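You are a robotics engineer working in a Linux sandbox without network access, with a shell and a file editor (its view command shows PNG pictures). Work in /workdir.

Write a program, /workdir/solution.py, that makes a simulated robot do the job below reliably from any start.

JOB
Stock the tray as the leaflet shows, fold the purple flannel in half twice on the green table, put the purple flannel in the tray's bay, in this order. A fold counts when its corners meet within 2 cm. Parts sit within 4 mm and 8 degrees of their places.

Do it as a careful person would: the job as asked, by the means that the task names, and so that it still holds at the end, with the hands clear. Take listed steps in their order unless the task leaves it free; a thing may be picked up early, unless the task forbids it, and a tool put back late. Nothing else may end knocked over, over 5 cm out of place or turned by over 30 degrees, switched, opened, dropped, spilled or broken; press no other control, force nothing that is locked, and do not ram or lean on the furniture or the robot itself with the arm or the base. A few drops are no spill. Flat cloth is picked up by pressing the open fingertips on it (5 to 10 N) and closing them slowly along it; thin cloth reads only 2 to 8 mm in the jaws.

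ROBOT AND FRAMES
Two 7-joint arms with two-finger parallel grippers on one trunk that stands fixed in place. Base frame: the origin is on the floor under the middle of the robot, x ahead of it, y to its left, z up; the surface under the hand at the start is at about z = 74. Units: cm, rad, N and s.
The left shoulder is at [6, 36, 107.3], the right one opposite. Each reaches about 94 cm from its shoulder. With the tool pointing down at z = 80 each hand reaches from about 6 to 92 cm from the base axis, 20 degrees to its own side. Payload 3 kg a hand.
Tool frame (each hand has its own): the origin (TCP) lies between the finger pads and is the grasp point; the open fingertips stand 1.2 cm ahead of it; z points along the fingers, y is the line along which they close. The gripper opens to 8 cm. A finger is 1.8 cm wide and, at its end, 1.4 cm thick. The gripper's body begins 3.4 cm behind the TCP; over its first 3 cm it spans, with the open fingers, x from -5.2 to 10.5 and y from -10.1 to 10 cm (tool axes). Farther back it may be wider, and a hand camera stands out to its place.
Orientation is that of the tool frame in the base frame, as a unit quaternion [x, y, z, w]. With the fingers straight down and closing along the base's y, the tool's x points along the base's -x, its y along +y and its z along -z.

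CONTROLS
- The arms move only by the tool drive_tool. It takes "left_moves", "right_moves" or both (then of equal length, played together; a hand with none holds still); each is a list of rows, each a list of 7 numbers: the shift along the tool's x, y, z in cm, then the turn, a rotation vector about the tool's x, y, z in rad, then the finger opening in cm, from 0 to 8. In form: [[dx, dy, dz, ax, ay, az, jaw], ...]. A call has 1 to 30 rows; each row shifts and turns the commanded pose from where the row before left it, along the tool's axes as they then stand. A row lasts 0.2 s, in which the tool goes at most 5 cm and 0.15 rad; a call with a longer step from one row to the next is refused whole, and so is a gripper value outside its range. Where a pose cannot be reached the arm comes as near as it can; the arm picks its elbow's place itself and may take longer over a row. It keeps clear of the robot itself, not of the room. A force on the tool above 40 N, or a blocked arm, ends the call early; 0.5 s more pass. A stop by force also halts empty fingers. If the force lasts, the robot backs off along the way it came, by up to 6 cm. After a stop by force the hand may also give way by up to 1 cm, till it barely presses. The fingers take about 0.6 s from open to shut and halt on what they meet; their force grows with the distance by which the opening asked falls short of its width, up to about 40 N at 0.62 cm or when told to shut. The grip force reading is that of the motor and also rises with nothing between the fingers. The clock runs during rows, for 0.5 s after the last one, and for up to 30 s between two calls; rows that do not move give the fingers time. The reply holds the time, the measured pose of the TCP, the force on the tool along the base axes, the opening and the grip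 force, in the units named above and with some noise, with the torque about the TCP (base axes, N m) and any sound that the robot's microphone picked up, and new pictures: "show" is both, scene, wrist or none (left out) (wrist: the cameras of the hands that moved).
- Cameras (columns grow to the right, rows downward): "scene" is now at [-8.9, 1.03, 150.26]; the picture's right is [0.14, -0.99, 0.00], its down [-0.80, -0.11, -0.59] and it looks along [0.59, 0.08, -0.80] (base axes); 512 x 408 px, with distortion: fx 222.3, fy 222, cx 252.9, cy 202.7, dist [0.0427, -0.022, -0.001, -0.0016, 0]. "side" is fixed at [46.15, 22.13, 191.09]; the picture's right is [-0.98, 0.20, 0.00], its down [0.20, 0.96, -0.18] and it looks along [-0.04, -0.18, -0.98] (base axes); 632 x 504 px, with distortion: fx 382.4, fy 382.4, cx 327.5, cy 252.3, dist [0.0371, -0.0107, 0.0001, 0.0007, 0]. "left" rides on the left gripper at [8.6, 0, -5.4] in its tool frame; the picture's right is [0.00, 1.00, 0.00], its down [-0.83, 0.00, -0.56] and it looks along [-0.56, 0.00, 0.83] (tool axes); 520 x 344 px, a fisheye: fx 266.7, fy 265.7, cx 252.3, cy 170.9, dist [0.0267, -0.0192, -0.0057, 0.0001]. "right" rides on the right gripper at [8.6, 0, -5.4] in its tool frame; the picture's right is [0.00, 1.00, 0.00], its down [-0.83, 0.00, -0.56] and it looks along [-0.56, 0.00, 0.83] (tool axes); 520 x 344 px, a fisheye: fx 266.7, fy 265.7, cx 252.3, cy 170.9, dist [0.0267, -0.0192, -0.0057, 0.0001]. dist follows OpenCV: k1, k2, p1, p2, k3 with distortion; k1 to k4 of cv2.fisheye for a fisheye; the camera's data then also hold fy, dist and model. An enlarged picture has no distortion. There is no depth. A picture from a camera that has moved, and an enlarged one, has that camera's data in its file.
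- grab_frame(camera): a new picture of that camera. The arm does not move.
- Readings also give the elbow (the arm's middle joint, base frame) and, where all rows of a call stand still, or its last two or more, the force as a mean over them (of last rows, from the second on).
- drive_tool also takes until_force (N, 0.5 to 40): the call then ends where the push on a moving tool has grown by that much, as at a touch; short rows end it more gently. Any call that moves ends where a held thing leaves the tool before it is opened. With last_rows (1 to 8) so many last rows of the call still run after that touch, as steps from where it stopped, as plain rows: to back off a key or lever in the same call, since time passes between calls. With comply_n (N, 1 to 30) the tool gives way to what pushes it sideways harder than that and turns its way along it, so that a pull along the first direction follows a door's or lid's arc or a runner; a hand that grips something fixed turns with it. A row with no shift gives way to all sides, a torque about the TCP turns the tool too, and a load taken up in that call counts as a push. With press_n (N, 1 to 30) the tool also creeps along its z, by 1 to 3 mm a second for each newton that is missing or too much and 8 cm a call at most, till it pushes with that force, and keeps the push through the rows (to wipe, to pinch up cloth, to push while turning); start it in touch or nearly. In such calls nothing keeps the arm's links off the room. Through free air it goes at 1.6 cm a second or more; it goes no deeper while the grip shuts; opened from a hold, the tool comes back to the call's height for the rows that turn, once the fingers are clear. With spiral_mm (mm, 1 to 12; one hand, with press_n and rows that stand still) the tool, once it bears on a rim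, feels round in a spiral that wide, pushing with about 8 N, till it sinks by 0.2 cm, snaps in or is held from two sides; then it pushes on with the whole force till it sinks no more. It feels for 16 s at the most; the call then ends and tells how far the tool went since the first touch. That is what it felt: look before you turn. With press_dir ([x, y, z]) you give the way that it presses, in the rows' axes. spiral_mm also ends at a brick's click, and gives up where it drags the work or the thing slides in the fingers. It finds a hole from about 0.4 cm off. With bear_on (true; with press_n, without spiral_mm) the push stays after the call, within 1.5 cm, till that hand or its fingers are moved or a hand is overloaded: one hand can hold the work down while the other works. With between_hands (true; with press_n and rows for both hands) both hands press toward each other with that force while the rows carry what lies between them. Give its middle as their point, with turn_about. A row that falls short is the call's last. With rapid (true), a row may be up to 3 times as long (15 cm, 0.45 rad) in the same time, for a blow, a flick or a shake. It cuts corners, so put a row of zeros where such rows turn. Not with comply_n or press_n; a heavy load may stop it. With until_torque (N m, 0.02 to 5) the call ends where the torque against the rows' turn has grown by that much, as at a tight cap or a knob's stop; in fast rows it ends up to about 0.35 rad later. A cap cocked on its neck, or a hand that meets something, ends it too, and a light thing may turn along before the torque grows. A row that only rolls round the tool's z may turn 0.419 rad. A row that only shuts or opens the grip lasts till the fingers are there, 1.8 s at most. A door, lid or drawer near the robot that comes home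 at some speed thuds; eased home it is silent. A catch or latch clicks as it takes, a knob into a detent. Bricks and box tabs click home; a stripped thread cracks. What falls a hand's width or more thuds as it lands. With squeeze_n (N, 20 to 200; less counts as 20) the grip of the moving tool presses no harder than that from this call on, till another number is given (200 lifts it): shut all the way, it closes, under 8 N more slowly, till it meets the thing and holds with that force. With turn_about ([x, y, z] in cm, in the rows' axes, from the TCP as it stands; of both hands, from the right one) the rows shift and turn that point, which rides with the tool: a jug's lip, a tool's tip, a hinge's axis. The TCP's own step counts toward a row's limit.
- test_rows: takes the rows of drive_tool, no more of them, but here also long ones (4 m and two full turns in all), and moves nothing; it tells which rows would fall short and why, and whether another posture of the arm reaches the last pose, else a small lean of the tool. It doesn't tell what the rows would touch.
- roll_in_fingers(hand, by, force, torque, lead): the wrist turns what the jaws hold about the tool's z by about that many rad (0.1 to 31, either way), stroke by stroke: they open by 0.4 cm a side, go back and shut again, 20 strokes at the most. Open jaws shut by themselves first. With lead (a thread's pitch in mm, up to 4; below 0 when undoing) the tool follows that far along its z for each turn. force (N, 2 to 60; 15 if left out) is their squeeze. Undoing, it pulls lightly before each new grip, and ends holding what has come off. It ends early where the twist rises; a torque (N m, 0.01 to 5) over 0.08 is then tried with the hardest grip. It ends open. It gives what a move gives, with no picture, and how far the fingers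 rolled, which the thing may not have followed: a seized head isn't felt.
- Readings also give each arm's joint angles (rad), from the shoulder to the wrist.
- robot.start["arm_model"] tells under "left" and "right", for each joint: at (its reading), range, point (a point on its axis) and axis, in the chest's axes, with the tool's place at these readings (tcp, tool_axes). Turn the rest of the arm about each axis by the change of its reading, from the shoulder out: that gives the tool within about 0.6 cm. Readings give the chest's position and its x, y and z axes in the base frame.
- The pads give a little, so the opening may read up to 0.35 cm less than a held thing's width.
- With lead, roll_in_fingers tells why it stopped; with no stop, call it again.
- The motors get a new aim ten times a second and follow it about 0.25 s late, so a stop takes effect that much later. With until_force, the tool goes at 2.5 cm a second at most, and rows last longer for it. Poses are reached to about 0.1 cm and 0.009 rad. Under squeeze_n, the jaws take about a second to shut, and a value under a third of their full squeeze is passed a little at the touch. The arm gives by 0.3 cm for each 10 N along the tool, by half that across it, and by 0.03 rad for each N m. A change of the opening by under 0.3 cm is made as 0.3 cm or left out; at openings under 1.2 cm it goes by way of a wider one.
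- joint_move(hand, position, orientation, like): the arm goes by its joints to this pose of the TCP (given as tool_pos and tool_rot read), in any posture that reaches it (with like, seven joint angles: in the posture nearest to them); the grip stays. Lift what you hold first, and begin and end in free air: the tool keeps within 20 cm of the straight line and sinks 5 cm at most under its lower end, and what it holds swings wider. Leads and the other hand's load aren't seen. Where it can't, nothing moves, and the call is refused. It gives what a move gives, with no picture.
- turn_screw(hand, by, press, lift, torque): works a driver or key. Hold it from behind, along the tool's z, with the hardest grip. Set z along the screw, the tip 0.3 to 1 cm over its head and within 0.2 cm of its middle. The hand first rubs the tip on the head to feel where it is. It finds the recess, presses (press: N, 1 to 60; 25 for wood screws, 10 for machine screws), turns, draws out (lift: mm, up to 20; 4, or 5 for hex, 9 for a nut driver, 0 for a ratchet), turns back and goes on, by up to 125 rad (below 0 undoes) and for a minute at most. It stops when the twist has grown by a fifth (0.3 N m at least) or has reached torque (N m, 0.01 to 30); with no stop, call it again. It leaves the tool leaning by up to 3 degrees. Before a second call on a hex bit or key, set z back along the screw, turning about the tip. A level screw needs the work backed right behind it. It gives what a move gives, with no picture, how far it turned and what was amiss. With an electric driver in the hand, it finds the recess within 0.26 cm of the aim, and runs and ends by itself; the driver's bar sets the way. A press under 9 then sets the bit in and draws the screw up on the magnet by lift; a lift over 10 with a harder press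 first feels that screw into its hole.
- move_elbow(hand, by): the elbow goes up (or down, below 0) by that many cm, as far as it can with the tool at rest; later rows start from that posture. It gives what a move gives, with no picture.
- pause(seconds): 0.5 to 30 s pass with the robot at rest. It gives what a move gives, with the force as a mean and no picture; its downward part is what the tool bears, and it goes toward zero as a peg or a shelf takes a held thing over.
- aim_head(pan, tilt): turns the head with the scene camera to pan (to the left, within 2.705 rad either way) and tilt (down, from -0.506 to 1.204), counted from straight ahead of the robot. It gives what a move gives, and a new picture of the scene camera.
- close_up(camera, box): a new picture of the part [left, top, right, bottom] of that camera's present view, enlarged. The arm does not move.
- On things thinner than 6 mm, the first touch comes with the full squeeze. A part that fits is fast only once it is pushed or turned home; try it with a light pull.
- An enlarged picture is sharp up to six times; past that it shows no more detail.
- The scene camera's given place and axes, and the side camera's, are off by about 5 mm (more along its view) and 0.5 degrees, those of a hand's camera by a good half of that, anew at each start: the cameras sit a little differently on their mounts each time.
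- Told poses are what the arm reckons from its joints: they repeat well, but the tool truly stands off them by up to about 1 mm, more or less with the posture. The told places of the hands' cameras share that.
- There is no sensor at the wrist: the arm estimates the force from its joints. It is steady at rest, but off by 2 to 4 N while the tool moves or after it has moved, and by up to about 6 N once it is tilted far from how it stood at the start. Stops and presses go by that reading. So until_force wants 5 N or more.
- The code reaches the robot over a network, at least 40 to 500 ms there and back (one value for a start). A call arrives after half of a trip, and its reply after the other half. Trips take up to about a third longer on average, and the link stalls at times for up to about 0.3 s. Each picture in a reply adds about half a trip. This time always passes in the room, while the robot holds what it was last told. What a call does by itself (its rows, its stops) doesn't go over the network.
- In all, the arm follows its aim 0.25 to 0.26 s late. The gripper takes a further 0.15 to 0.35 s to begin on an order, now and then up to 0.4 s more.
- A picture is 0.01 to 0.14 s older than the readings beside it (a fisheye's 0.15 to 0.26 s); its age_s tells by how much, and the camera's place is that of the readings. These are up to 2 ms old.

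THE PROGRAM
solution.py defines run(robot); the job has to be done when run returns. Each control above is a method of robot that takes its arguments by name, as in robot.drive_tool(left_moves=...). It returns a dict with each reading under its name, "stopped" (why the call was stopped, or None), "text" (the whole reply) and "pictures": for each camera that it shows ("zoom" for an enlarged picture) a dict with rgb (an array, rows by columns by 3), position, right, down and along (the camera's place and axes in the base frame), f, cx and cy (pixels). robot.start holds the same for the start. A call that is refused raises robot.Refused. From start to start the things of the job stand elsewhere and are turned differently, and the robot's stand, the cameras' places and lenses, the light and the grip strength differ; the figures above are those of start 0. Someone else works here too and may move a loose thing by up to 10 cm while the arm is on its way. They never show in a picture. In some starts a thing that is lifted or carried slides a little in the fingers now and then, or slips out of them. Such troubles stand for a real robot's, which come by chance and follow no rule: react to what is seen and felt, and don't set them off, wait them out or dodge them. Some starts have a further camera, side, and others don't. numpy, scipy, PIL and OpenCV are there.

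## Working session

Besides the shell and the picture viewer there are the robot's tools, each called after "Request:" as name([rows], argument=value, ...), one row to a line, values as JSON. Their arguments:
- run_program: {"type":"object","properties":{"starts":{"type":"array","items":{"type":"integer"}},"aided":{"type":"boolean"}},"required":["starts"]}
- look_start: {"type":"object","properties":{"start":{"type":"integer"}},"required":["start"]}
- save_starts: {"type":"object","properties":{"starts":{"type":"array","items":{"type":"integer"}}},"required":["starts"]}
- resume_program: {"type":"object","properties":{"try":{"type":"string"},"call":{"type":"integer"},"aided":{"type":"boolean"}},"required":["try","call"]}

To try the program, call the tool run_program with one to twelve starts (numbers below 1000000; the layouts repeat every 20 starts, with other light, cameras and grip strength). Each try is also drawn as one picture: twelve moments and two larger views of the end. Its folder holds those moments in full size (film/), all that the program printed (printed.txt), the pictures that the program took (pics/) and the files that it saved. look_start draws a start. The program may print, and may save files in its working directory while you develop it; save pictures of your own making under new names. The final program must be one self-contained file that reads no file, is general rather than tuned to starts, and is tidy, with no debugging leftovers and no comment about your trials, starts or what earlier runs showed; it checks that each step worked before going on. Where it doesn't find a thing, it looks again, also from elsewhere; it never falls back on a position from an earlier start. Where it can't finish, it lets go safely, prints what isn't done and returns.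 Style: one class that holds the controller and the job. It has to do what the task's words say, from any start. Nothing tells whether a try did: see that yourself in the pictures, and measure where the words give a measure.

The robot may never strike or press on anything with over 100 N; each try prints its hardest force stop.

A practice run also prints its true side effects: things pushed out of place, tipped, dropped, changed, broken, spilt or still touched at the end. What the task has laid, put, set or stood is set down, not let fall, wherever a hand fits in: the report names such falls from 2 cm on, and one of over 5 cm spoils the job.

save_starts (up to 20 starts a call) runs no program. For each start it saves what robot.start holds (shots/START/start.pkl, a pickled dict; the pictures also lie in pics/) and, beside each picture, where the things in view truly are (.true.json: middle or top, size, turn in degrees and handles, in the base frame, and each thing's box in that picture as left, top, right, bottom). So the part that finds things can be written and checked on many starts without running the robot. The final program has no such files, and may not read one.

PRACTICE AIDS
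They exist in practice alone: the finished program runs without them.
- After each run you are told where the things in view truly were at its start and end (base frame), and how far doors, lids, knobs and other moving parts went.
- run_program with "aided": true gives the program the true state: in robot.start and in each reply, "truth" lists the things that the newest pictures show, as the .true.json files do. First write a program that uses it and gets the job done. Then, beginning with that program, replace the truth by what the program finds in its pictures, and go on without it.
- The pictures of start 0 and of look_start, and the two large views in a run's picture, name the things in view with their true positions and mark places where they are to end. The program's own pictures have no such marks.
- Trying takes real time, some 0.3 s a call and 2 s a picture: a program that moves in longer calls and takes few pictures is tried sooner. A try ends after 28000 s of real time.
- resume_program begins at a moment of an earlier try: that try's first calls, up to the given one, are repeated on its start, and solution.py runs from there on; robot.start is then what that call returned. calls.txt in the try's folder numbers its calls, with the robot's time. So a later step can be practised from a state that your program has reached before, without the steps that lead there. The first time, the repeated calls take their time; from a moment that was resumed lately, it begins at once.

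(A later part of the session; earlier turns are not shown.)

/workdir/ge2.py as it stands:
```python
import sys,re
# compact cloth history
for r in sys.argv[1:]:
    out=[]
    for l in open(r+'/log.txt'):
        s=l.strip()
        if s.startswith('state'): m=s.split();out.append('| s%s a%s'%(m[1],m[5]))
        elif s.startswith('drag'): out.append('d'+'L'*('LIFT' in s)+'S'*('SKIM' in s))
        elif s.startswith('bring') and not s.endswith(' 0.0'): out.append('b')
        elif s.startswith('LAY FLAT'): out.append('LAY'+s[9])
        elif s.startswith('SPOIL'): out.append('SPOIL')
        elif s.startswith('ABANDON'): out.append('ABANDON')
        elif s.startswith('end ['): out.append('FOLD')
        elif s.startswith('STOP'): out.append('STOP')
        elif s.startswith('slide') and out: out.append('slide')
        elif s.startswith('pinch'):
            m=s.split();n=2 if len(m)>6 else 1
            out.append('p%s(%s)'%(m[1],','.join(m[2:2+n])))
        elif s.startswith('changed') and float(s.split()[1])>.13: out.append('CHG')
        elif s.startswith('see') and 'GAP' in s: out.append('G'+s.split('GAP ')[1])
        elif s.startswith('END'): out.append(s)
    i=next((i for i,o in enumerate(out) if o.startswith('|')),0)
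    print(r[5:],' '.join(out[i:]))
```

```bash
cd /workdir; cat src/c_job.py | head -420
```

```text
# ---------------------------------------------------------------- the controller and the job

class WelcomeTrayJob:
    """Moves both arms, keeps track of what the cameras have shown, and does the job step by step."""

    def __init__(self, robot):
        self.robot = robot
        self.reading = robot.start
        self.jaw = dict.fromkeys(SHOULDERS, 8.0)
        self.mounts = {camera: np.zeros(6) for camera in ('scene', 'left', 'right')}
        self.scene = self.tray = self.leaflet = self.order = None
        self.parts = {}
        self.votes = {}
        self.not_at = {name: [] for name in SHAPES}
        self.tries = dict.fromkeys(SHAPES, 0)
        self.stocked = set()
        self.spare_spots = []
        self.front = self.right = self.left = self.flannel = None
        self.dragged = SimpleNamespace(tip=np.zeros(2), inward=np.zeros(2))
        self.area = self.idle = self.doubts = self.carries = 0
        self.laid = self.brought = False
        self.random = np.random.default_rng(0)
        self.folds = 0
        self.fold_yaw = 0

    # ------------------------------------------------------------ moving

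    def tool(self, hand):
        X = pose(self.reading[hand + '_tool_pos'])
        X[:3, :3] = Rotation.from_quat(self.reading[hand + '_tool_rot']).as_matrix()
        return X

    def gap(self, hand):
        return self.reading[hand + '_finger_gap']

    def rows(self, paths, step, turn=8.2):
        """Rows for paths given as {hand: [(pose, opening), ...]}, all of one length; notes the last openings."""
        now = {hand: self.tool(hand) for hand in paths}
        rows = {hand: [] for hand in paths}
        for stage in zip(*paths.values()):
            ways = [apart(now[hand], X) for hand, (X, _) in zip(paths, stage)]
            count = int(max(max(far / step, angle / turn) for far, angle in ways)) + 1
            for hand, (X, opening) in zip(paths, stage):
                self.jaw[hand] = opening = float(np.clip(opening, 0, 8))
                shift = now[hand][:3, :3].T @ (X[:3, 3] - now[hand][:3, 3]) / count
                spin = Rotation.from_matrix(now[hand][:3, :3].T @ X[:3, :3]).as_rotvec() / count
                rows[hand] += [[*Rotation.from_rotvec(-i * spin).apply(shift), *spin, opening] for i in range(count)]
                now[hand] = X
        return {hand: np.array(rows[hand]).tolist() for hand in rows}

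    def drive(self, paths, step=4.5, rest=1, **options):
        """Plays the paths; tells whether all hands got to their ends without a stop."""
        rows = self.rows(paths, step)
        way = max(apart(self.tool(hand), path[-1][0])[0] for hand, path in paths.items())
        for hand in paths:
            rows[hand] += [[0.0] * 6 + [self.jaw[hand]]] * rest
        for first in range(0, len(rows[hand]), 30):
            self.reading = self.robot.drive_tool(
                **{hand + '_moves': rows[hand][first:first + 30] for hand in rows}, **options)
            if self.reading['stopped']:
                if 'as was asked' not in self.reading['stopped']: log('  STOP', self.reading['stopped'][:110])  #DBG
                return False
        misses = np.array([apart(self.tool(hand), path[-1][0]) for hand, path in paths.items()])
        if not (misses < (0.6 + 0.02 * way, 4)).all(): log('  SHORT', misses.ravel(), [p[-1][0][:3, 3] for p in paths.values()])  #DBG
        return bool((misses < (0.6 + 0.02 * way, 4)).all())

    def move(self, hand, poses, opening=None, **options):
        opening = self.jaw[hand] if opening is None else opening
        return self.drive({hand: [(X, opening) for X in poses]}, **options)

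    def grip(self, hand, opening):
        self.jaw[hand] = opening
        self.reading = self.robot.drive_tool(**{hand + '_moves': [[0.0] * 6 + [opening]] * 2})

    def way_to(self, hand, end):
        """A route on which the hand passes over all the things."""
        start = self.tool(hand)
        body = corners_of(hand_boxes(np.eye(4), 8))
        height = OVER_PARTS - min((body @ X[2, :3]).min() for X in route(hand, start, end, 0))
        for extra in (0, 5, 10, 15, 20):
            poses = route(hand, start, end, height + extra)
            if self.leaflet is None or min(box_distance(box, apply(self.leaflet, LEAFLET_SKIN)).min()
                                           for X in poses[:-1] for box in hand_boxes(X, 8)[-3:]) > 1:
                break
        return poses

    def travel(self, hand, end, opening=None):
        poses = self.way_to(hand, end)
        opening = self.jaw[hand] if opening is None else opening
        if self.drive({hand: [(poses[0], self.jaw[hand])] + [(X, opening) for X in poses[1:]]}, rest=2):
            return True
        if self.reading['stopped']:
            return False
        self.untangle(hand, poses[-2])
        return self.move(hand, [end], opening, rest=2)

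    def carry(self, shape, held, end):
        """Brings the part in the left hand to the end pose, a little above whatever lies under its way."""
        obstacles, poses = self.obstacles(), route('left', self.tool('left'), end @ inv(held), 0)
        floor = TABLE + 2 if len(self.parts) == len(SHAPES) - 1 else OVER_PARTS
        heights = []
        for X in poses[:-1]:
            boxes = hand_boxes(X, self.gap('left')) + [(X @ held, shape.low, shape.high)]
            near = np.vstack([obstacles[norm(obstacles[:, :2] - X[:2, 3], axis=1) < 26], (0, 0, 0)])
            lifts = floor - corners_of(boxes)[:, 2].min() + np.arange(14)
            heights.append(X[2, 3] + next((lift for lift in lifts if min(
                box_distance(box, near - lift * UP).min() for box in boxes) > 1.6), lifts[-1]))
        heights = np.maximum(maximum_filter1d(heights, 3), [self.tool('left')[2, 3]] + [0] * (len(heights) - 1))
        over = [raised(X, z - X[2, 3]) for X, z in zip(poses, heights)]
        if not self.move('left', over + poses[-1:], step=3.5, rest=2) and not self.reading['stopped']:
            self.move('left', [raised(self.tool('left'), 15)])
            self.untangle('left', raised(poses[-1], 15))
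            self.move('left', poses[-1:], rest=2)

    def untangle(self, hand, X):
        """Goes by the joints to a pose in free air that the rows didn't reach, with the elbow up."""
        side = np.sign(SHOULDERS[hand][1])
        azimuth, roll = np.radians([heading(X[:3, 3] - SHOULDERS[hand]), wrist_roll(hand, X)])
        like = [-side * azimuth, 0.3, 0, 2, 0, 1.2, side * roll]
        log('  untangle', hand, self.reading[hand + '_joint angles'], np.round(like, 2))  #DBG
        try:
            self.reading = self.robot.joint_move(hand=hand, position=X[:3, 3].tolist(), like=list(map(float, like)),
                                                 orientation=Rotation.from_matrix(X[:3, :3]).as_quat().tolist())
        except self.robot.Refused:
            import traceback; log('  REFUSED', traceback.format_exc()[-200:])  #DBG
            pass

    def raise_elbow(self, hand):
        """Brings the elbow, which drifts aside over many moves, back over the arm."""
        if abs(self.reading[hand + '_joint angles'][2]) > 0.5:
            before = self.reading[hand + '_joint angles'], self.reading[hand + '_elbow']  #DBG
            self.reading = self.robot.move_elbow(hand=hand, by=30)
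            log('  elbow', hand, *before, self.reading[hand + '_joint angles'], self.reading[hand + '_elbow'])  #DBG
        if abs(self.reading[hand + '_joint angles'][2]) > 0.8:
            self.untangle(hand, self.tool(hand))

    def park(self, *hands):
        for hand in hands or SHOULDERS:
            if apart(self.tool(hand), PARKED[hand])[0] > 2:
                self.travel(hand, PARKED[hand], 8)

    # ------------------------------------------------------------ looking

    def view_of(self, camera, picture):
        boxes = [box for hand in SHOULDERS
                 for box in hand_boxes(self.tool(hand), self.gap(hand))[:7 if hand == camera else None]]
        if self.leaflet is not None:
            boxes.append((self.leaflet @ FACE, (-1.5, -FACE_HALF - 2, -2), (6, FACE_HALF + 2, FACE_HEIGHT + 1.5)))
        return make_view(picture, self.mounts[camera], boxes)

    def look(self, camera):
        reply = self.robot.grab_frame(camera=camera)
        note(self, reply)  #DBG
        if self.reading['t'] > CAP[0]: CAP[0] = 1e9; raise LookupError('late')  #DBG
        return self.view_of(camera, reply['pictures'][camera])

    def look_closer(self, camera, view, points):
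        """An enlarged picture of the part of the camera's present view that holds the points."""
        pixels = project(view, points)
        size = np.array(view.rgb.shape[1::-1])
        half = np.clip((np.ptp(pixels, axis=0) / size).max() / 2, 0.09, 0.5) * size
        centre = np.clip((pixels.min(0) + pixels.max(0)) / 2, half, size - half)
        reply = self.robot.close_up(camera=camera, box=[int(edge) for edge in (*(centre - half), *(centre + half))])
        return self.view_of(camera, reply['pictures']['zoom'])

    def viewpoint(self, target, yaw, distance, pitch=0, above=0):
        """The pose from which a hand's camera has the target at that distance and angle above its axis."""
        X = hand_pose((0, 0, 0), yaw, pitch * bearing(yaw))
        across, ahead = distance * bearing(124 - above)
        return pose(target - apply(X, EYE + (across, 0, ahead))) @ X

    def look_down(self, hand, target, distance, turn=0, above=0):
        """Views the target as steeply as the hand's reach allows."""
        yaw = heading(target - SHOULDERS[hand]) + turn
        poses = [self.viewpoint(target, yaw, distance, pitch, above) for pitch in (-22, -12, 0, 12)]
        self.travel(hand, max(poses, key=lambda X: min(reach_margin(hand, X), 1.5)), 8)
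        return self.look(hand)

    def obstacles(self, *but):
        """Points all over the things on the table."""
        return np.vstack([apply(self.leaflet, LEAFLET_SKIN), apply(self.tray, TRAY_SKIN)]
                         + [apply(X, SHAPES[name].skin) for name, X in self.parts.items() if name not in but])

    def part_boxes(self, but=None):
        """What may hide the given part or, without one, the tray."""
        boxes = [(X, SHAPES[name].low, SHAPES[name].high) for name, X in self.parts.items() if name != but]
        return boxes + [(self.tray, *block) for block in TRAY_BLOCKS if but]

    def ground(self, name, xy):
        """The height of what a part with its middle over xy rests on."""
        x, y, _ = apply(inv(self.tray), at(xy, 0))
        if abs(x) > 11 or abs(y) > 18:
            return TABLE
        if name == 'soap' and 'dish' in self.parts and norm(xy[:2] - self.parts['dish'][:2, 3]) < 1.5:
            return self.parts['dish'][2, 3] + 0.5
        sockets = HOLES if name in BOTTLES else [TUMBLER_HOLE] if name == 'tumbler' else [RECESS]
        if y < 3 or norm(np.array(sockets) - (x, y), axis=1).min() < 0.6:
            return TABLE + FLOOR
        return TABLE + (1.4 if x < 0 and y < 12.4 else DECK)

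    def survey(self):
        """Finds the tray, the leaflet and the parts with the head's camera, turning it until they show."""
        self.park()
        for pan, tilt in ((0.1, 0.88), (0.35, 0.8), (-0.2, 0.8), (0.1, 0.65)):
            self.reading = self.robot.aim_head(pan=pan, tilt=tilt)
            self.scene = self.look('scene')
            tray = find_tray(self.scene)
            if self.order is None:
                self.leaflet = None
                self.scene = self.view_of('scene', self.scene.picture)
                leaflet = find_leaflet(self.scene)
                if leaflet is not None:
                    rim = apply(leaflet, FACE_CORNERS * (1, 1.1, 1.05))
                    self.order = read_leaflet(self.look_closer('scene', self.scene, rim), leaflet)
                    self.leaflet = leaflet
                    self.scene = self.view_of('scene', self.scene.picture)
            if tray is not None and self.order is not None:
                if self.tray is None or apart(tray, self.tray)[0] > 1.5:
                    self.move_tray(tray)
                return
        raise LookupError('the tray or the leaflet was not found')

    def survey_parts(self):
        """Looks over the whole table in enlarged pictures for the parts that aren't in their places yet."""
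        self.survey()
        centres = [self.tray[:3, 3] + (-8, y, 0) for y in (27, -5, -37)]
        views = [self.look_closer('scene', self.scene, centre + grid((-19, 16), (-19, 19), [0]).reshape(-1, 3))
                 for centre in centres]
        for name in set(SHAPES) - self.stocked:
            found = [self.match(view, name, xy) for view, centre in zip(views, centres)
                     for xy in colour_spots(view, name, centre, (34, 28))
                     if self.on_table(xy) and all(norm(xy - other) > 3 for other in self.not_at[name])]
            merit, X = max(found, key=lambda match: match[0] - 0.15 * (match[1][2, 3] > TABLE + 0.3), default=(0, None))
            self.parts.pop(name, None)
            self.votes.pop(name, None)
            if merit > 0.5:
                self.parts[name] = X
                log('survey', name, '%.2f' % merit, err(name, X))  #DBG
        around = np.vstack([disc(radius, TABLE) for radius in (1.5, 4)])
        spots = apply(self.tray, at(grid((-19, -10, 0), np.arange(-37, 38, 9.0)).reshape(-1, 2), 0))
        self.spare_spots = [spot for spot in sorted(spots, key=lambda spot: abs(heading(spot - SHOULDERS['left']) + 10))
                            if self.on_table(spot, 5) and table_top(self.scene, around + at(spot, 0)).mean() > 0.8]

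    def on_table(self, xy, margin=0):
        return xy[0] > self.front + margin and xy[1] < self.left - margin

    def match(self, view, name, xy):
        """The merit and the pose of the part if it stands, lies or leans near xy."""
        close = view.picture.get('model') == 'fisheye'
        boxes, z = self.part_boxes(name) if close else (), self.ground(name, xy)
        merit, X = match_part(view, name, xy, z, False, boxes)
        if close and self.seated(name, merit, X):
            return merit, X
        if merit < 0.78 and name != 'dish':
            fallen = match_part(view, name, xy, z, True, boxes)
            if fallen[0] > merit + (0.15 if name == 'soap' else 0.05):
                merit, X = fallen
        if close and 0.4 < merit < 0.88 and not SHAPES[name].round and self.touches_tray(name, X):
            perched = match_part(view, name, xy, TABLE + WALL, False, boxes)
            merit, X = perched if perched[0] > max(merit + 0.05, 0.8) else (merit, X)
        if close and 0.4 < merit < 0.85 and self.touches_tray(name, X):
            low = min(self.ground(name, xy + 2.5 * bearing(way)) for way in range(0, 360, 90))
            leaning = match_leaning(view, name, X, low, boxes)
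            if leaning[0] > max(merit + 0.07, 0.75) and tilt_of(leaning[1]) > UPRIGHT + 2:
                return leaning
        return merit, X

    def seated(self, name, merit, X):
        return merit > 0.65 and apart(X, self.goal(name))[0] < (0.9 if name == 'soap' else 0.6)

    def touches_tray(self, name, X, within=1.0):
        """Whether the part is at a wall of the tray or on its deck."""
        skin = apply(inv(self.tray) @ X, SHAPES[name].skin)
        return norm(skin[:, None, :2] - TRAY_SKIN[:, :2], axis=-1).min() < within

    def sight(self, name, view):
        """Finds the part in a hand's view, where it was or else nearby, and notes its pose."""
        shape, before = SHAPES[name], self.parts.get(name)
        near = view.eye if before is None else apply(before, shape.middle)
        merit, X = (0, None) if before is None else fit_part(view, name, before, self.part_boxes(name))
        if name == 'soap' and 'dish' in self.stocked and norm((near - self.goal(name)[:3, 3])[:2]) < 1.2:
            merit, X = fit_soap_in_dish(view, self.goal(name), self.part_boxes(name))
        seated = self.seated(name, merit, X)
        if before is not None and (merit < 0.85 or UPRIGHT < tilt_of(X) < 80) and not seated:
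            merit, X = max((merit, X), self.match(view, name, near[:2]), key=lambda match: match[0])
        if merit < 0.72 and not seated:
            for xy in filter(self.on_table, colour_spots(view, name, near, (24, 24))):
                merit, X = max((merit, X), self.match(view, name, xy), key=lambda match: match[0])
        if merit < 0.55:
            log('  not seen', name, '%.2f' % merit); dump(self, view, name, X)  #DBG
            return False
        if before is None or norm(apply(X, shape.middle) - near) > 1:
            self.votes.pop(name, None)
        if tilt_of(X) < UPRIGHT and name in BOTTLES:
            X = self.turn_by_label(name, view, standing(X[:2, 3], 0, X[2, 3]))
        elif tilt_of(X) < UPRIGHT and before is not None:
            turn = heading(before[:, 0]) - heading(X[:, 0])
            X = X @ pose(turn=(0, 0, turn if shape.round else 180 * round(turn / 180)))
        self.parts[name] = X
        log('  sight', name, '%.2f' % merit, err(name, X)); dump(self, view, name, X)  #DBG
        return True

    def turn_by_label(self, name, view, X):
        boxes = self.part_boxes(name)
        self.votes[name] = self.votes.get(name, 0) + label_votes(view, X, boxes)
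        turn, doubt = label_turn(self.votes[name])
        X = X @ pose(turn=(0, 0, turn))
        if doubt < 12:
            X = fit_flat([view], part_lines(BOTTLE, True), X, (4, 3, 2), (0.2, 0.2, 1.5), boxes)[0]
        return X

    def sight_neighbours(self, name, view):
        """Finds anew the loose parts that stand close to the given one, or that have been moved there."""
        place = self.parts[name][:3, 3]
        for other in sorted(set(self.parts) - self.stocked - {name}):
            X, shape = self.parts[other], SHAPES[other]
            spots = [(0.78, xy) for xy in colour_spots(view, other, place, (13, 13))[:1]
                     if 3.5 < norm(xy - apply(X, shape.middle)[:2]) < 14]
            if (tilt_of(X) < UPRIGHT and norm(X[:3, 3] - place) < 12
                    and in_sight(view, apply(X, shape.skin), self.part_boxes(other)).mean() > 0.6):
                spots.append((0.72, X[:2, 3]))
            for least, xy in spots:
                merit, found = self.match(view, other, xy)
                if merit > least and tilt_of(found) < UPRIGHT:
                    if apart(X, found)[0] > 1: log('  MOVED', other, '%.2f' % merit, err(other, found))  #DBG
                    self.parts[other] = found

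    def sight_tray(self, view, boxes=()):
        """Fits the tray anew in a hand's view; the parts in it go along."""
        boxes = self.part_boxes() + list(boxes)
        X, support = fit_flat([view], tray_lines, self.tray, (7, 4, 3, 2), (0.3, 0.3, 1), boxes)
        for turns, shifts in ((span(4, 1), level_shifts(2, 0.15)), (span(20, 2), level_shifts(11, 0.4))):
            if support < 0.8:
                poses = [self.tray @ pose(turn=(0, 0, turn)) for turn in turns]
                start = search(view, tray_lines, poses, shifts, 'wood', (0, 0, DECK), boxes)[1]
                found = fit_flat([view], tray_lines, start, (7, 4, 3, 2), boxes=boxes)
                X, support = found if found[1] > support + 0.1 else (X, support)
        log('  tray %.2f' % support, err('tray', X)); dump(self, view, 'tray', X)  #DBG
        if support > 0.63:
            self.move_tray(X)
        return support > 0.63

    def move_tray(self, X):
        for name in self.stocked & set(self.parts):
            self.parts[name] = X @ inv(self.tray) @ self.parts[name]
        self.tray = X

    def calibrate(self, camera, views, free_tray):
        """Fits how the camera truly sits on its mount, from views of the tray."""
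        mount, tray = self.mounts[camera], self.tray
        before = mount.copy()

        def place(x):
            mount[:] = before + x[:6]
            return tray @ pose(at(x[6:], 0), (0, 0, x[8])) if free_tray else tray

        spread = ([0.5] * 6 if camera == 'scene' else [0.3] * 6) + [1, 1, 2] * free_tray
        x, support = fit_edges(views, tray_lines, place, spread, (9, 6, 4, 3, 2, 2), self.part_boxes())
        self.tray = place(x if support > 0.55 else 0 * x)
        for view in views:
            view.eye = camera_frame(view)[0]
        log('calibrate', camera, mount, '%.2f' % support, err('tray', self.tray))  #DBG
        return support > 0.55

    def calibrate_hand(self, hand, target, stations):
        """Views the tray from the stations (yaw, distance, pitch) that the hand can get to."""
        views = []
        for station in stations:
            X = self.viewpoint(apply(self.tray, target), *station)
            if self.strain(hand, X, 8, self.obstacles(), 2) < np.inf and self.travel(hand, X, 8):
                views.append(self.look(hand))
                if hand == 'left' and len(views) == 1:
                    self.tray = search(views[0], tray_lines, [self.tray @ pose(turn=(0, 0, turn))
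                                                              for turn in span(6, 1)], level_shifts(5, 0.25))[1]
        return len(views) > 1 and self.calibrate(hand, views, hand == 'left')

    def calibrate_head(self):
        """Brings the head's camera into line with where the left hand has seen the tray."""
        view = self.look_closer('scene', self.look('scene'), apply(self.tray, TRAY_SKIN * 1.3))
        seen = search(view, tray_lines, [self.tray], level_shifts(4, 0.15))[1]
        right, down = project(view, seen[:3, 3]) - project(view, self.tray[:3, 3])
        self.mounts['scene'][3:5] += np.degrees((-down, right)) / view.picture['f']
        self.calibrate('scene', [view], False)

    # ------------------------------------------------------------ stocking the tray

    def strain(self, hand, X, opening, obstacles, least=0.2):
        """A cost for bringing the hand to X along its fingers: infinite if it doesn't fit or can't reach."""
        reach = min(reach_margin(hand, X), reach_margin(hand, X @ HOVER))
        boxes = hand_boxes(X, opening)
        if reach < 0 or corners_of(boxes)[:, 2].min() < TABLE + 0.1:
            return np.inf
        near = obstacles[norm(obstacles - X[:3, 3], axis=1) < 28]
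        near = np.vstack([near + back * X[:3, 2] for back in (0, 2.5, 5, 7.5)] + [[(0, 0, 0)]])
        room = np.array([box_distance(box, near).min() for box in boxes])
        if room.min() < least:
            return np.inf
        return 1 / room[:6].min() + 0.3 / room[6:].min() + 1 / (reach + 1)

    def goal(self, name):
        """Where the leaflet wants the part; the bottles' labels face the tray's front."""
        if name in BOTTLES:
            return self.tray @ standing(HOLES[self.order.index(name)], 180, FLOOR)
        if name == 'tumbler':
            return self.tray @ standing(TUMBLER_HOLE, 0, FLOOR)
        return self.tray @ standing(RECESS, 0, FLOOR + 0.5 * (name == 'soap'))

    def release_pose(self, name, turn):
        """The part's pose when the jaws open. The hand leans away from the bottles to get the soap low enough."""
        if name == 'soap':
            return self.goal(name) @ pose((0.12, 0.1, 0.42), (SOAP_LEAN, 0, 0)) @ pose(turn=(0, 0, turn))
        return self.goal(name) @ pose(turn=(0, 0, turn))

    def picks(self, name, *without):
        """The grasps that the left hand can make of the part as it rests now, as (cost, grasp), cheapest first."""
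        X, obstacles, picks = self.parts[name], self.obstacles(name, *without), []
        skin, others = apply(X, SHAPES[name].skin[::5]), self.part_boxes(name)[:len(self.parts) - 1]
        for grasp in GRASPS[name]:
```

```bash
cd /workdir; python3 ge2.py runs/042_* 2>&1 | grep -E "start|shut|down|mid|STROKE" | cut -c1-170 | head -70
```

```text
042_start142 | s0 a341 p1(0.44) d | s0 a583 b p1(0.41) d | s0 a615 p1(0.44,0.63) LAYF | s0 a877 p1(0.37,0.41) FOLD G1.51 | s1 a460 p2(0.78) FOLD G1.00 | s2 a241 G1.34 | s
042_start143 | s0 a294 p1(0.6) d | s0 a622 p1(0.62,0.64) LAYF | s0 a684 p1(0.56,0.36) FOLD G1.33 | s1 a447 p2(0.8) FOLD G1.17 | s2 a239 G1.36 | s2 a245
042_start144 | s0 a329 p1(0.6) d | s0 a560 p1(0.62) d | s0 a850 p1(0.62,0.55) FOLD G1.71 | s1 a455 p2(0.72) FOLD G1.36 | s2 a236 G2.14 | s2 a237 p4(1.0) G2.97 | s2 a239 G
042_start145 | s0 a341 p1(0.59) d | s0 a717 b p1(0.56) d | s0 a861 p1(0.5,0.51) LAYF | s0 a901 p1(0.51,0.42) FOLD G1.39 | s1 a472 p2(0.86) FOLD G1.22 | s2 a232 G1.58 | s2
042_start146 | s0 a341 p1(0.43) d | s0 a528 b p1(0.78) d | s0 a579 p1(0.46) d | s0 a821 b p1(0.59) d | s0 a887 p1(0.46,0.53) LAYF | s0 a895 p1(0.5,0.54) FOLD G1.28 | s1 a
042_start147 | s0 a326 p1(0.44) d | s0 a479 b p1(0.65) d | s0 a484 p1(0.45,0.83) LAYF | s0 a788 p1(0.44,0.7) LAYF | s0 a755 p1(0.36) d | s0 a753 b p1(0.63) d | s0 a746 p1
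042_start148 
042_start149 | s0 a334 p1(0.63) d | s0 a499 b p1(0.78) d | s0 a510 p1(0.57,0.78) LAYF | s0 a882 p1(0.38,0.67) FOLD G1.21 | s1 a461 p2(1.07) FOLD G1.51 | s2 a235 G1.71 | s
042_start150 | s0 a339 p1(0.59) d | s0 a712 b p1(0.73) d | s0 a727 p1(0.66) d | s0 a831 b p1(0.35) d | s0 a745 p1(0.59,0.56) LAYF
042_start151 | s0 a339 p1(0.51) d | s0 a496 b p1(0.7) d | s0 a511 p1(0.62) d | s0 a722 b p1(0.41) d | s0 a715 p1(0.43,0.89) LAYF | s0 a822 p1(0.46) d | s0 a829 b p1(0.41)
042_start152 | s0 a317 p1(0.61) d | s0 a542 b p1(0.76) d | s0 a564 p1(0.68,0.68) LAYF | s0 a868 p1(0.36,0.58) FOLD G0.90 | s1 a445 p2(1.01) FOLD G1.36 | s2 a227 G1.79 | s
042_start153 | s0 a356 p1(0.58) d | s0 a512 b p1(0.58) d | s0 a501 p1(0.7,0.45) LAYF | s0 a891 p1(0.29) d | s0 a884 b p1(0.58) d | s0 a884 p1(0.61,0.35) LAYT | s0 a900 p1
```

```bash
cd /workdir; sed -n 420,780p src/c_job.py; cat src/e_main.py; cat src/z_debug.py
```

```text
        for grasp in GRASPS[name]:
            if (tilt_of(X @ grasp.pose) > 140 and (grasp.width > 1 or tilt_of(X) < UPRIGHT)
                    and (abs((X @ grasp.pose)[2, 1]) < 0.09 or not SHAPES[name].round or tilt_of(X) < 45)):
                Y = hand_at(X, grasp)
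                cost = self.strain('left', Y, grasp.opening, obstacles) + abs(grasp.pitch) / 60
                cost += 10 * abs((X @ grasp.pose)[2, 1]) + abs(wrist_roll('left', Y) + 20) / 400
                cost += 2 * (grasp.opening < grasp.width + 1) + 5 * hidden(apply(Y, EYE), skin, others).mean()
                picks.append((cost + min(apart(self.tool('left'), Y)[1], 30) / 150, grasp))
        return sorted((pick for pick in picks if pick[0] < np.inf), key=lambda pick: pick[0])

    def plan(self, name, aside):
        """A grasp that takes the part to its place or else to a spare spot, where it can be gripped anew.

        aside is None, or the place that the part only has to be taken away from.
        """
        picks, options = self.picks(name), []
        finals = [pick for pick in picks if pick[1].final and aside is None and tilt_of(self.parts[name]) < UPRIGHT]
        turns = range(0, 360, 30) if name == 'tumbler' else (0,) if name in BOTTLES else (0, 180)
        obstacles = self.obstacles(name)
        for (cost, grasp), turn in itertools.product(finals[:4 if name == 'tumbler' else None], turns):
            end = self.release_pose(name, turn) @ grasp.pose
            yaw = abs(yaw_and_lean(inv(self.tray) @ end)[0])
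            # A label that is seen from a little to the side shows one of its edges sharply.
            off = abs(yaw - 35) + 50 * (yaw < 20) if name in BOTTLES else yaw if name == 'tumbler' else 0
            if off < 90:
                cost += self.strain('left', end, grasp.width + 1, obstacles, 0.1) + off / 50
                options.append(SimpleNamespace(cost=cost, grasp=grasp, turn=turn, spot=None))
        if all(option.cost == np.inf for option in options):
            for cost, grasp in picks[:8]:
                cost_there, spot = self.spare_pose(name, grasp, aside)
                options.append(SimpleNamespace(cost=cost + cost_there, grasp=grasp, turn=None, spot=spot))
        return min((option for option in options if option.cost < np.inf), key=lambda option: option.cost, default=None)

    def spare_pose(self, name, grasp, aside=None):
        """The cost and the pose for standing the part on a free spot or, failing that, for laying it there."""
        shape, obstacles, options = SHAPES[name], self.obstacles(name), [(np.inf, None)]
        attitudes = [(0, np.eye(4))]
        if shape.round:
            attitudes.append((20, resting_poses(shape, (0, 0), 0, True)[0]))
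        elif name == 'soap':
            attitudes += [(2, pose((0, 0, 0.9), (lean, 0, 0))) for lean in (-35, 35)]
        spots = [(0, apply(self.tray, at(BAY, FLOOR)))] + [(1, spot) for spot in self.spare_spots]
        spots = [(off_bay, spot) for off_bay, spot in spots if norm(obstacles[:, :2] - spot[:2], axis=1).min() > 7
                 and (aside is None or norm(spot - aside) > 17)]
        for (off_bay, spot), (price, attitude), yaw in itertools.product(spots[:8], attitudes, range(0, 360, 30)):
            X, way = standing(spot, yaw, spot[2]) @ attitude, heading(spot - SHOULDERS['left'])
            if tilt_of(X) > 80:
                cost = 5 * (not off_bay) + abs(wrap(heading(-X[:2, 2]) - way)) / 45
            else:
                cost = off_bay + abs(wrap(yaw_and_lean(X @ grasp.pose)[0] - way)) / 90
            cost += max(abs(wrist_roll('left', X @ grasp.pose) - MID_ROLL['left']) - 100, 0) / 3
            if price + cost < options[-1][0] and tilt_of(X @ grasp.pose) > 95:
                cost += price + self.strain('left', X @ grasp.pose, grasp.width + 1.5, obstacles, 0.5)
                if tilt_of(X) > 80:
                    cost += min(self.strain('left', X @ RAISING_GRASP, grasp.opening, obstacles, 0.8), 15)
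                options += [(cost, X)] * int(cost < options[-1][0])
        return options[-1]

    def search_for(self, name):
        """Looks for a missing part with the head, then with the left hand from above the table."""
        self.survey_parts()
        for x, y in itertools.product((-16, 4), (28, 6, -16, -38)):
            if name not in self.parts:
                self.sight(name, self.look_down('left', self.tray[:3, 3] + (x, y, 0), 34))
        return name in self.parts

    def approach(self, name, aside):
        """Hovers over the part and looks until its pose holds still; returns the plan for it."""
        turns = [-50, 0]
        for attempt in range(8):
            if name not in self.parts and not self.search_for(name):
                return None
            if name in BOTTLES and name not in self.votes and tilt_of(self.parts[name]) < UPRIGHT:
                place = self.parts[name][:3, 3]
                self.parts[name] = standing(place, heading(SHOULDERS['left'] - place), place[2])
            before, plan = self.parts[name], self.plan(name, aside)
            if plan is not None:
                log('  plan', 'cost %.1f pitch %d' % (plan.cost, plan.grasp.pitch), 'yaw %.0f' % yaw_and_lean(before @ plan.grasp.pose)[0], 'spot %s tilt %.0f' % (plan.spot[:3, 3], tilt_of(plan.spot)) if plan.spot is not None else 'place yaw %.0f' % yaw_and_lean(self.release_pose(name, plan.turn) @ plan.grasp.pose)[0])  #DBG
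                self.travel('left', hand_at(before, plan.grasp) @ HOVER, plan.grasp.opening)
                view = self.look('left')
            elif turns:
                log('  no plan')  #DBG
                view = self.look_down('left', apply(before, SHAPES[name].middle), 26, turns.pop())
            else:
                return None
            if not self.sight(name, view):
                self.not_at[name] = self.not_at[name][-1:] + [apply(self.parts.pop(name), SHAPES[name].middle)[:2]]
                continue
            self.sight_neighbours(name, view)
            if (plan is not None and plan.spot is None and attempt in (1, 2) and name in self.votes
                    and 7 < label_turn(self.votes[name])[1] < 25):
                self.look_at_label(name, plan.grasp)
            elif plan is not None and (plan.spot is None or attempt > 0):
                X = hand_at(self.parts[name], plan.grasp)
                far, angle = apart(self.tool('left'), X @ HOVER)
                if (far < 1.5 and angle < 15 and (plan.spot is not None or tilt_of(self.parts[name]) < UPRIGHT)
                        and self.strain('left', X, plan.grasp.opening, self.obstacles(name)) < np.inf):
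                    return plan
        return None

    def look_at_label(self, name, grasp):
        """Looks from further round the bottle, where an edge of the label shows."""
        poses = [self.parts[name] @ pose(turn=(0, 0, turn)) @ grasp.pose @ HOVER for turn in (-35, 35)]
        self.travel('left', max(poses, key=lambda X: reach_margin('left', X)))
        self.sight(name, self.look('left'))

    def holds(self, grasp, within=0.9):
        return abs(self.gap('left') - grasp.width) < min(within, 0.65 * grasp.width)

    def pick(self, name, plan):
        """Lowers the open hand round the part, sees that it rests as planned, and shuts the jaws."""
        grasp, before = plan.grasp, self.parts[name]
        X = hand_at(before, grasp)
        self.move('left', [X @ pose((0, 0, -5.5))], rest=0)
        if self.move('left', [X], step=1, until_force=9):
            view = self.look('left')
            merit, found = self.in_hand(name, view, inv(X) @ before)
            turn = doubt = 0
            if merit > 0.45 and name in self.votes and plan.spot is None:
                self.votes[name] /= 2
                place = at((self.tool('left') @ found)[:2, 3], before[2, 3])
                self.parts[name] = self.turn_by_label(name, view, pose(place))
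                turn, doubt = heading((inv(before) @ self.parts[name])[:2, 0]), label_turn(self.votes[name])[1]
                log('  label turn %.0f doubt %.0f' % (turn, doubt), err(name, self.parts[name]))  #DBG
            if merit > 0.45 and (abs(turn) < 18 and doubt < 12 or self.tries[name] > 2) or self.tries[name] > 3:
                self.grip('left', 0)
                log('  grip', self.gap('left'), self.reading['left_grip_force'])  #DBG
                if self.holds(grasp, 0.4):
                    plan.held = inv(grasp.pose) @ pose(turn=(0, 0, turn))
                    return True
                self.grip('left', grasp.opening)
        self.move('left', [X @ HOVER])
        return False

    def in_hand(self, name, view, held):
        """How the part sits between the fingers, as a pose in the tool's frame, and the merit of that find."""
        shape, tool = SHAPES[name], self.tool('left')
        lines, boxes = part_lines(shape, name in self.votes), self.part_boxes(name)
        shifts = grid(span(0.9, 0.15), [0], span(0.6, 0.15)).reshape(-1, 3) @ tool[:3, :3].T

        def fit(start, cant):
            def place(x):
                return tool @ pose(x[:3], x[3:]) @ start

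            spread = 0.2, 0.1, 0.3, cant, 2, 4 if shape.round else 0.5
            x, support = fit_edges([view], lines, place, spread, (6, 4, 3, 2), boxes)
            return support - 0.5 * overrun(view, name, place(x), boxes), inv(tool) @ place(x)

        merit, fits = 0, [fit(held, 0.3)]
        slides = [(slid, cant) for slid in (1.2, 2.4) for cant in ((-7, 0, 7) if name in BOTTLES else (0,))]
        for (slid, cant), pitch in itertools.product([(0, 0)] + slides * int(fits[0][0] < 0.75), (0, -18, 18)):
            poses = [tool @ pose((0, 0, slid), (cant, pitch + more, 0)) @ held for more in span(6, 3)]
            likeness, X = search(view, lines, poses, shifts, name, shape.middle, boxes)
            fits.append(fit(inv(tool) @ X, 2 if name in BOTTLES and fits[0][0] < 0.65 else 0.3))
            merit = max(merit, likeness)
        doubts = [0] + [min(0.05 + np.dot(apart(X @ inv(held), np.eye(4)), (0.13, 0.01)), 0.27) for _, X in fits[1:]]
        support, found = fits[np.argmax(np.array([support for support, _ in fits]) - doubts)]
        log('  held %.2f %.2f' % (merit, support), 'dev', dev(found, held), err(name, tool @ found)); dump(self, view, name, tool @ found, held=held, label=name in self.votes)  #DBG
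        return (merit + support) / 2, found

    def seat(self, name, plan):
        """The pose at which the part is let go, and how deep that lies under the rim that it has to pass."""
        if plan.spot is not None:
            return plan.spot, 0
        return self.release_pose(name, plan.turn), {'soap': 0, 'dish': 0.8}.get(name, DECK - FLOOR)

    def line_up(self, name, plan):
        """Carries the part over its seat and looks at both; tells whether it is still held."""
        shape = SHAPES[name]
        for _ in range(3):
            seat, depth = self.seat(name, plan)
            end = raised(seat, depth + 3)
            if apart(self.tool('left') @ plan.held, end)[0] > 3:
                self.carry(shape, plan.held, end)
            else:
                self.move('left', [end @ inv(plan.held)], rest=2)
            if not self.holds(plan.grasp):
                log('  LOST', self.gap('left'))  #DBG
                return False
            view = self.look('left')
            merit, found = self.in_hand(name, view, plan.held)
            plan.held = found if merit > 0.5 else plan.held
            load = [(self.tool('left') @ plan.held, shape.low, shape.high)]
            if plan.spot is None and not self.sight_tray(view, load):
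                self.move('left', [raised(self.tool('left'), 12)], rest=2)
                self.sight_tray(self.look('left'))
            if apart(self.tool('left') @ plan.held, raised(self.seat(name, plan)[0], depth + 3))[0] < 2:
                break
        return True

    def set_down(self, name, plan):
        """Lowers the part until it bears, a little aside where it meets a rim; tells whether it got to its seat."""
        self.parts.pop(name, None)
        for nudge in NUDGES:
            if not (self.line_up(name, plan) if nudge == (0, 0) else self.holds(plan.grasp)):
                return False
            seat, depth = self.seat(name, plan)
            X = seat @ inv(plan.held)
            X = pose(X[:3, :3] @ at(nudge, 0) * (1, 1, 0)) @ X
            dished = name == 'soap' and plan.spot is None
            if apart(self.tool('left'), X)[0] > depth + 6:
                break
            self.move('left', [raised(X, depth + 0.7)], step=2, until_force=12)
            self.move('left', [raised(X, 0 if dished else -0.35 if depth else -0.8)], step=0.25, until_force=6)
            above = self.tool('left')[2, 3] - X[2, 3]
            log('  down', nudge, 'above %.2f' % above, self.reading['left_ft_force'])  #DBG
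            if above < 0.4 or depth == 0 and (self.reading['stopped'] or above < 1.2):
                self.parts[name] = self.goal(name) if dished else seat
                return self.holds(plan.grasp)
            self.move('left', [raised(self.tool('left'), 0.8)], step=1, rest=2)
        self.move('left', [raised(self.tool('left'), 5)], step=2, rest=2)
        return False

    def lower(self, hand):
        """Lowers the hand where it is until what it holds bears."""
        X = self.tool(hand)
        self.move(hand, [raised(X, TABLE + 2 - X[2, 3])], step=1, until_force=6)

    def let_go(self, width):
        self.grip('left', min(width + 1.1, 8))
        self.move('left', [self.tool('left') @ HOVER], step=2.5, rest=2)

    def slide(self, X, shift):
        """Presses the left hand's shut fingertips on what lies just under X and slides it by the level shift."""
        if self.travel('left', X @ HOVER, 0) and self.move('left', [X], step=1.5, until_force=8):
            self.move('left', [self.tool('left')], rest=10, press_n=6)
            log('  slide', shift, 'down %.2f' % (X[2, 3] - self.tool('left')[2, 3]), self.reading['left_ft_force'])  #DBG
            self.move('left', [pose(at(shift, 0)) @ self.tool('left')], step=0.1 + norm(shift) / 10, rest=2, press_n=6)
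        self.move('left', [self.tool('left') @ HOVER], step=2.5, rest=2)

    def centre_soap(self):
        """Slides the soap, which has some play in the dish, to the dish's middle."""
        for _ in range(3):
            shift = self.goal('soap')[:3, 3] - self.parts['soap'][:3, 3]
            if not 0.2 < norm(shift) < 1:
                return
            self.slide(pose(-shift) @ self.goal('soap') @ pose((0, 0.9, 4.2), (SOAP_LEAN, 0, 0))
                       @ hand_pose((0, 0, 0), 0), shift[:2])
            view = self.look_down('left', self.parts['soap'][:3, 3], 22)
            self.sight_tray(view)
            self.sight('soap', view)

    def in_place(self, name, label=True):
        """Whether the part, as last seen, sits in its place. From above, a label's turn shows only roughly."""
        offset = inv(self.goal(name)) @ self.parts[name]
        turn, doubt = wrap(heading(offset[:, 0]), 0, 180) * (not SHAPES[name].round), 0
        if label and name in self.votes:
            turn, doubt = heading(offset[:, 0]), label_turn(self.votes[name])[1]
        log('  check', offset[:3, 3], 'turn %.1f doubt %.0f' % (turn, doubt))  #DBG
        return (norm(offset[:3, 3]) < (0.7 if name == 'soap' else 0.4) and (abs(turn) < 8 + doubt or doubt > 14)
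                and tilt_of(offset) < UPRIGHT)

    def stock_part(self, name, aside=None):
        """One try at bringing the part to its place, or at least nearer to it."""
        self.tries[name] += 1
        if self.tries[name] > 2:
            self.sight_tray(self.look_down('left', self.tray[:3, 3], 32))
        plan = self.approach(name, aside)
        if plan is None and aside is None and name in self.parts and self.tries[name] > 1 and (
                self.tries[name] % 4 and self.draw_clear(name) or self.make_room(name)):
            plan = self.approach(name, aside)
        if plan is None or not self.pick(name, plan):
            return False
        origin = self.parts[name]
        down = self.set_down(name, plan)
        if not down and self.holds(plan.grasp):
            spare = self.spare_pose(name, plan.grasp)[1] if plan.spot is None else None
            for plan.spot in [origin] if spare is None else [spare, origin]:
                down = down or self.holds(plan.grasp) and self.set_down(name, plan)
        if not down and self.holds(plan.grasp):
            self.lower('left')
        self.let_go(plan.grasp.width)
        self.votes.pop(name, None)
        if name in self.parts and (name == 'soap' or abs(plan.grasp.pitch) > 60):
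            view = self.look_down('left', self.parts[name][:3, 3], 22)
        else:
            view = self.look('left')
        if name in self.parts and plan.spot is None:
            self.sight_tray(view)
        if not self.sight(name, view):
            self.parts.pop(name, None)
            return False
        if name == 'soap':
            self.centre_soap()
        return self.in_place(name)

    def draw_clear(self, name):
        """Rolls or slides a part that lies too close to the tray for any grasp away from it; tells whether it did."""
        X, shape, obstacles = self.parts[name], SHAPES[name], self.obstacles(name)
        if shape.round and tilt_of(X) < 45 or not self.touches_tray(name, X, 2.5):
            return False
        middle, skin = apply(X, shape.middle)[:2], apply(X, shape.skin)
        offsets = middle - obstacles[:, :2]
        way = unit((offsets / (norm(offsets, axis=1, keepdims=True) + 2) ** 4).sum(0))
        shift, top = way * (1.8 if shape.round else 3.5), at(middle - 0.3 * way, skin[:, 2].max() + 1.1)
        poses = [hand_pose(top, heading(way) + turn, -lean * way) for lean in (0, 12, 24) for turn in (0, 180, 90, -90)]
        for Y in poses:
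            if all(self.strain('left', pose(at(shift * part, 0)) @ Y, 0, obstacles, 0.1) < np.inf for part in (0, 1)):
                self.slide(Y, shift)
                return True
        return False

    def make_room(self, name):
        """Sets aside the fewest parts that keep the hand from this one; tells whether there were any."""
        place = self.parts[name][:3, 3]
        near = [other for other, X in self.parts.items() if other != name and norm(X[:3, 3] - place) < 19]
        near.sort(key=lambda other: other in self.stocked)
        for blockers in (group for count in range(4) for group in itertools.combinations(near, count)):
            if self.picks(name, *blockers):
                for other in blockers:
                    log('  aside', other)  #DBG
                    self.stocked.discard(other)
                    self.stock_part(other, place)
                return bool(blockers)
        return False

    def set_up(self):
        """Finds the things and learns how the head's and the left hand's camera sit."""
        stations = ((-55, 22, 0), (0, 30, -15), (0, 18, 0), (55, 22, 0))
        for target in ((0, 11, DECK), (-3, 6, DECK)):
            self.survey()
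            if self.calibrate_hand('left', target, stations):
                break
        self.park()
        self.calibrate_head()
        self.front, right, self.left = find_table(self.look('scene'))
        self.right = max(right, self.tray_side() - LANE)
        log('table', self.front, self.right, self.left, self.tray[:2, 3] - (26, 101))  #DBG
        self.survey_parts()

    def stock_tray(self):
        """Takes the leaflet's steps in their order, with several tries for each part."""
        while True:
            steps = [[name for name in step if name not in self.stocked and self.tries[name] < TRIES]
                     for step in (self.order, ['tumbler'], ['dish'], ['soap'] * ('dish' in self.stocked))]
            if not any(steps):
                return
            name = min(next(step for step in steps if step), key=self.tries.get)
            log(name, 't', self.reading['t'])  #DBG
            if self.stock_part(name):
                self.stocked.add(name)
                self.parts[name] = self.goal(name)

    def check_tray(self):
        """Looks at the stocked parts once more; one that two views show out of its place no longer counts."""
        doubted = set(self.stocked)
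        for turn in (0, -45):
            if doubted:
                view = self.look_down('left', apply(self.tray, (0, 11, DECK)), 27, turn)
                self.sight_tray(view)
                doubted = {name for name in doubted if not (self.sight(name, view) and self.in_place(name, False))}
        self.votes = {}
        self.stocked -= doubted
        self.parts.update({name: self.goal(name) for name in self.stocked})

    # ------------------------------------------------------------ the whole job

    def clear_hands(self):
        """Lowers whatever a hand still holds until it bears, lets go of it, and parks both arms."""
        for hand in SHOULDERS:
            if self.jaw[hand] == 0 and self.gap(hand) > 0.12:
                self.lower(hand)
                self.grip(hand, min(self.gap(hand) + 2, 8))
                self.move(hand, [raised(self.tool(hand), 10)], step=2.5)
        self.park()

    def do(self):
        stored = False
        try:
            self.set_up()
            self.stock_tray()
            self.check_tray()
            self.stock_tray()
            self.park(); self.look('scene'); final(self)  #DBG
            stored = self.fold_and_store()
            self.park('right')
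            self.check_tray()
        except (LookupError, self.robot.Refused) as trouble:
            import traceback; log(traceback.format_exc()[-900:])  #DBG
            print('Stopped:', trouble)
        self.clear_hands()
        cloth(self, self.look('scene'), 'end'); final(self); log('END', stored, len(self.stocked), 't', self.reading['t'])  #DBG
        missing = [f'the {name} bottle' if name in BOTTLES else f'the {name}' for name in SHAPES
                   if name not in self.stocked] + ['the folded flannel'] * (not stored)
        print('Not in its place: ' + ', '.join(missing) if missing else 'The tray is stocked and holds the folded flannel.')


def run(robot):
    WelcomeTrayJob(robot).do()


import pickle, os
np.set_printoptions(precision=2, suppress=True, linewidth=200)
LOG = open('log.txt', 'w'); TRUTH = {}; COUNT = [0]
NM = {'yellow': 'little yellow bottle', 'black': 'little black bottle', 'pink': 'little pink bottle', 'green': 'little green bottle', 'tumbler': 'blue tumbler', 'dish': 'soap dish', 'soap': 'guest soap', 'tray': 'welcome tray', 'cloth': 'purple flannel'}
def log(*a): print(*a, file=LOG, flush=True)
def note(job, reply):
    for t in reply.get('truth', []): TRUTH[t['name']] = t
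def err(name, X):
    t = TRUTH.get(NM[name])
    if t is None or X is None: return '' if X is None else 'at %s' % X[:3, 3]
    m = apply(X, (0, 0, 1.4) if name == 'tray' else SHAPES[name].middle)
    a = heading(X[:, 0]) - t['yaw'] + (90 if name in BOTTLES else -90)
    return 'E%s y%.0f t%.0f/%d' % (m - t['centre'], 0 if name == 'tumbler' else wrap(a, 0, 360 if name in BOTTLES else 180), tilt_of(X), t['tilt'])
def dev(A, B):
    D = A @ inv(B); return '%s%s' % (D[:3, 3], np.degrees(Rotation.from_matrix(D[:3, :3]).as_rotvec()).round(0))
def dump(job, view, name, X, **more):
    COUNT[0] += 1; pic = dict(view.picture); pic['rgb'] = cv2.imencode('.png', view.rgb)[1]
    log('      #%d' % COUNT[0]) if False else None
    pickle.dump(dict(picture=pic, mount=view.mount.copy(), boxes=view.boxes, name=name, X=X, parts=dict(job.parts), tray=job.tray, tool={h: job.tool(h) for h in SHOULDERS}, truth=dict(TRUTH), line=LOG.tell(), **more), open('d%03d.pkl' % COUNT[0], 'wb'))
def final(job):
    tr = TRUTH.get('welcome tray')
    if tr is None: return
    X = standing(tr['centre'], tr['yaw'] + 90)
    for n in SHAPES:
        t = TRUTH[NM[n]]; g = X @ inv(job.tray) @ job.goal(n)
        log('FINAL', n, apply(inv(g), t['centre']) - SHAPES[n].middle, 'yaw', t['yaw'] - tr['yaw'], 'tilt', t['tilt'])
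_run = run
def run(robot):
    import traceback
    try: _run(robot)
    except Exception:
        log(traceback.format_exc()[-900:]); print('EXC')
SPOIL = (0,); CAP = [880]
def cloth(job, view, tag, **more):
    t = TRUTH.get('purple flannel'); s = ''
    if t:
        C = np.array(t['own_corners']); s = 'open %s own %s' % (t.get('lies_open'), C.tolist())
        if tag == 'see' and job.folds:
            D = norm(C[:, None, :2] - C[None, :, :2], axis=-1)
            s += ' GAP %.2f' % (D.max() if job.folds == 2 else np.sort(D, axis=1)[:, 1].max())
    log('  ' + tag, s); dump(job, view, 'cloth', None, **more)
def layers(self, tag, view=None):
    if 'truth' not in self.robot.start and view is None: return
    view = view or self.look('left'); s = ''; C = G = None
    if 'purple flannel' in TRUTH:
        C = np.array(TRUTH['purple flannel']['own_corners'])
        if getattr(self, 'o', None) is None:
            k = C[:, 2].argmin(); w = 1 if C[(k + 1) % 4, 2] < C[k - 1, 2] else -1
            self.o = (k + w * np.arange(4)) % 4
        C = apply(inv(self.tray), C[self.o]); G = norm(C[:, None, :2] - C[None, :, :2], axis=-1).max()
        s = 'G%.2f %s %s' % (G, C[0].round(1).tolist(), (C[1:] - C[0]).round(1).tolist())
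    log('  @%-6s' % tag, s.replace(', ', ','))
    if tag not in ('shut', 'down'): dump(self, view, 'cloth', None, tag=tag, order=getattr(self, 'o', None))
    return G, C
WelcomeTrayJob.layers = layers
```

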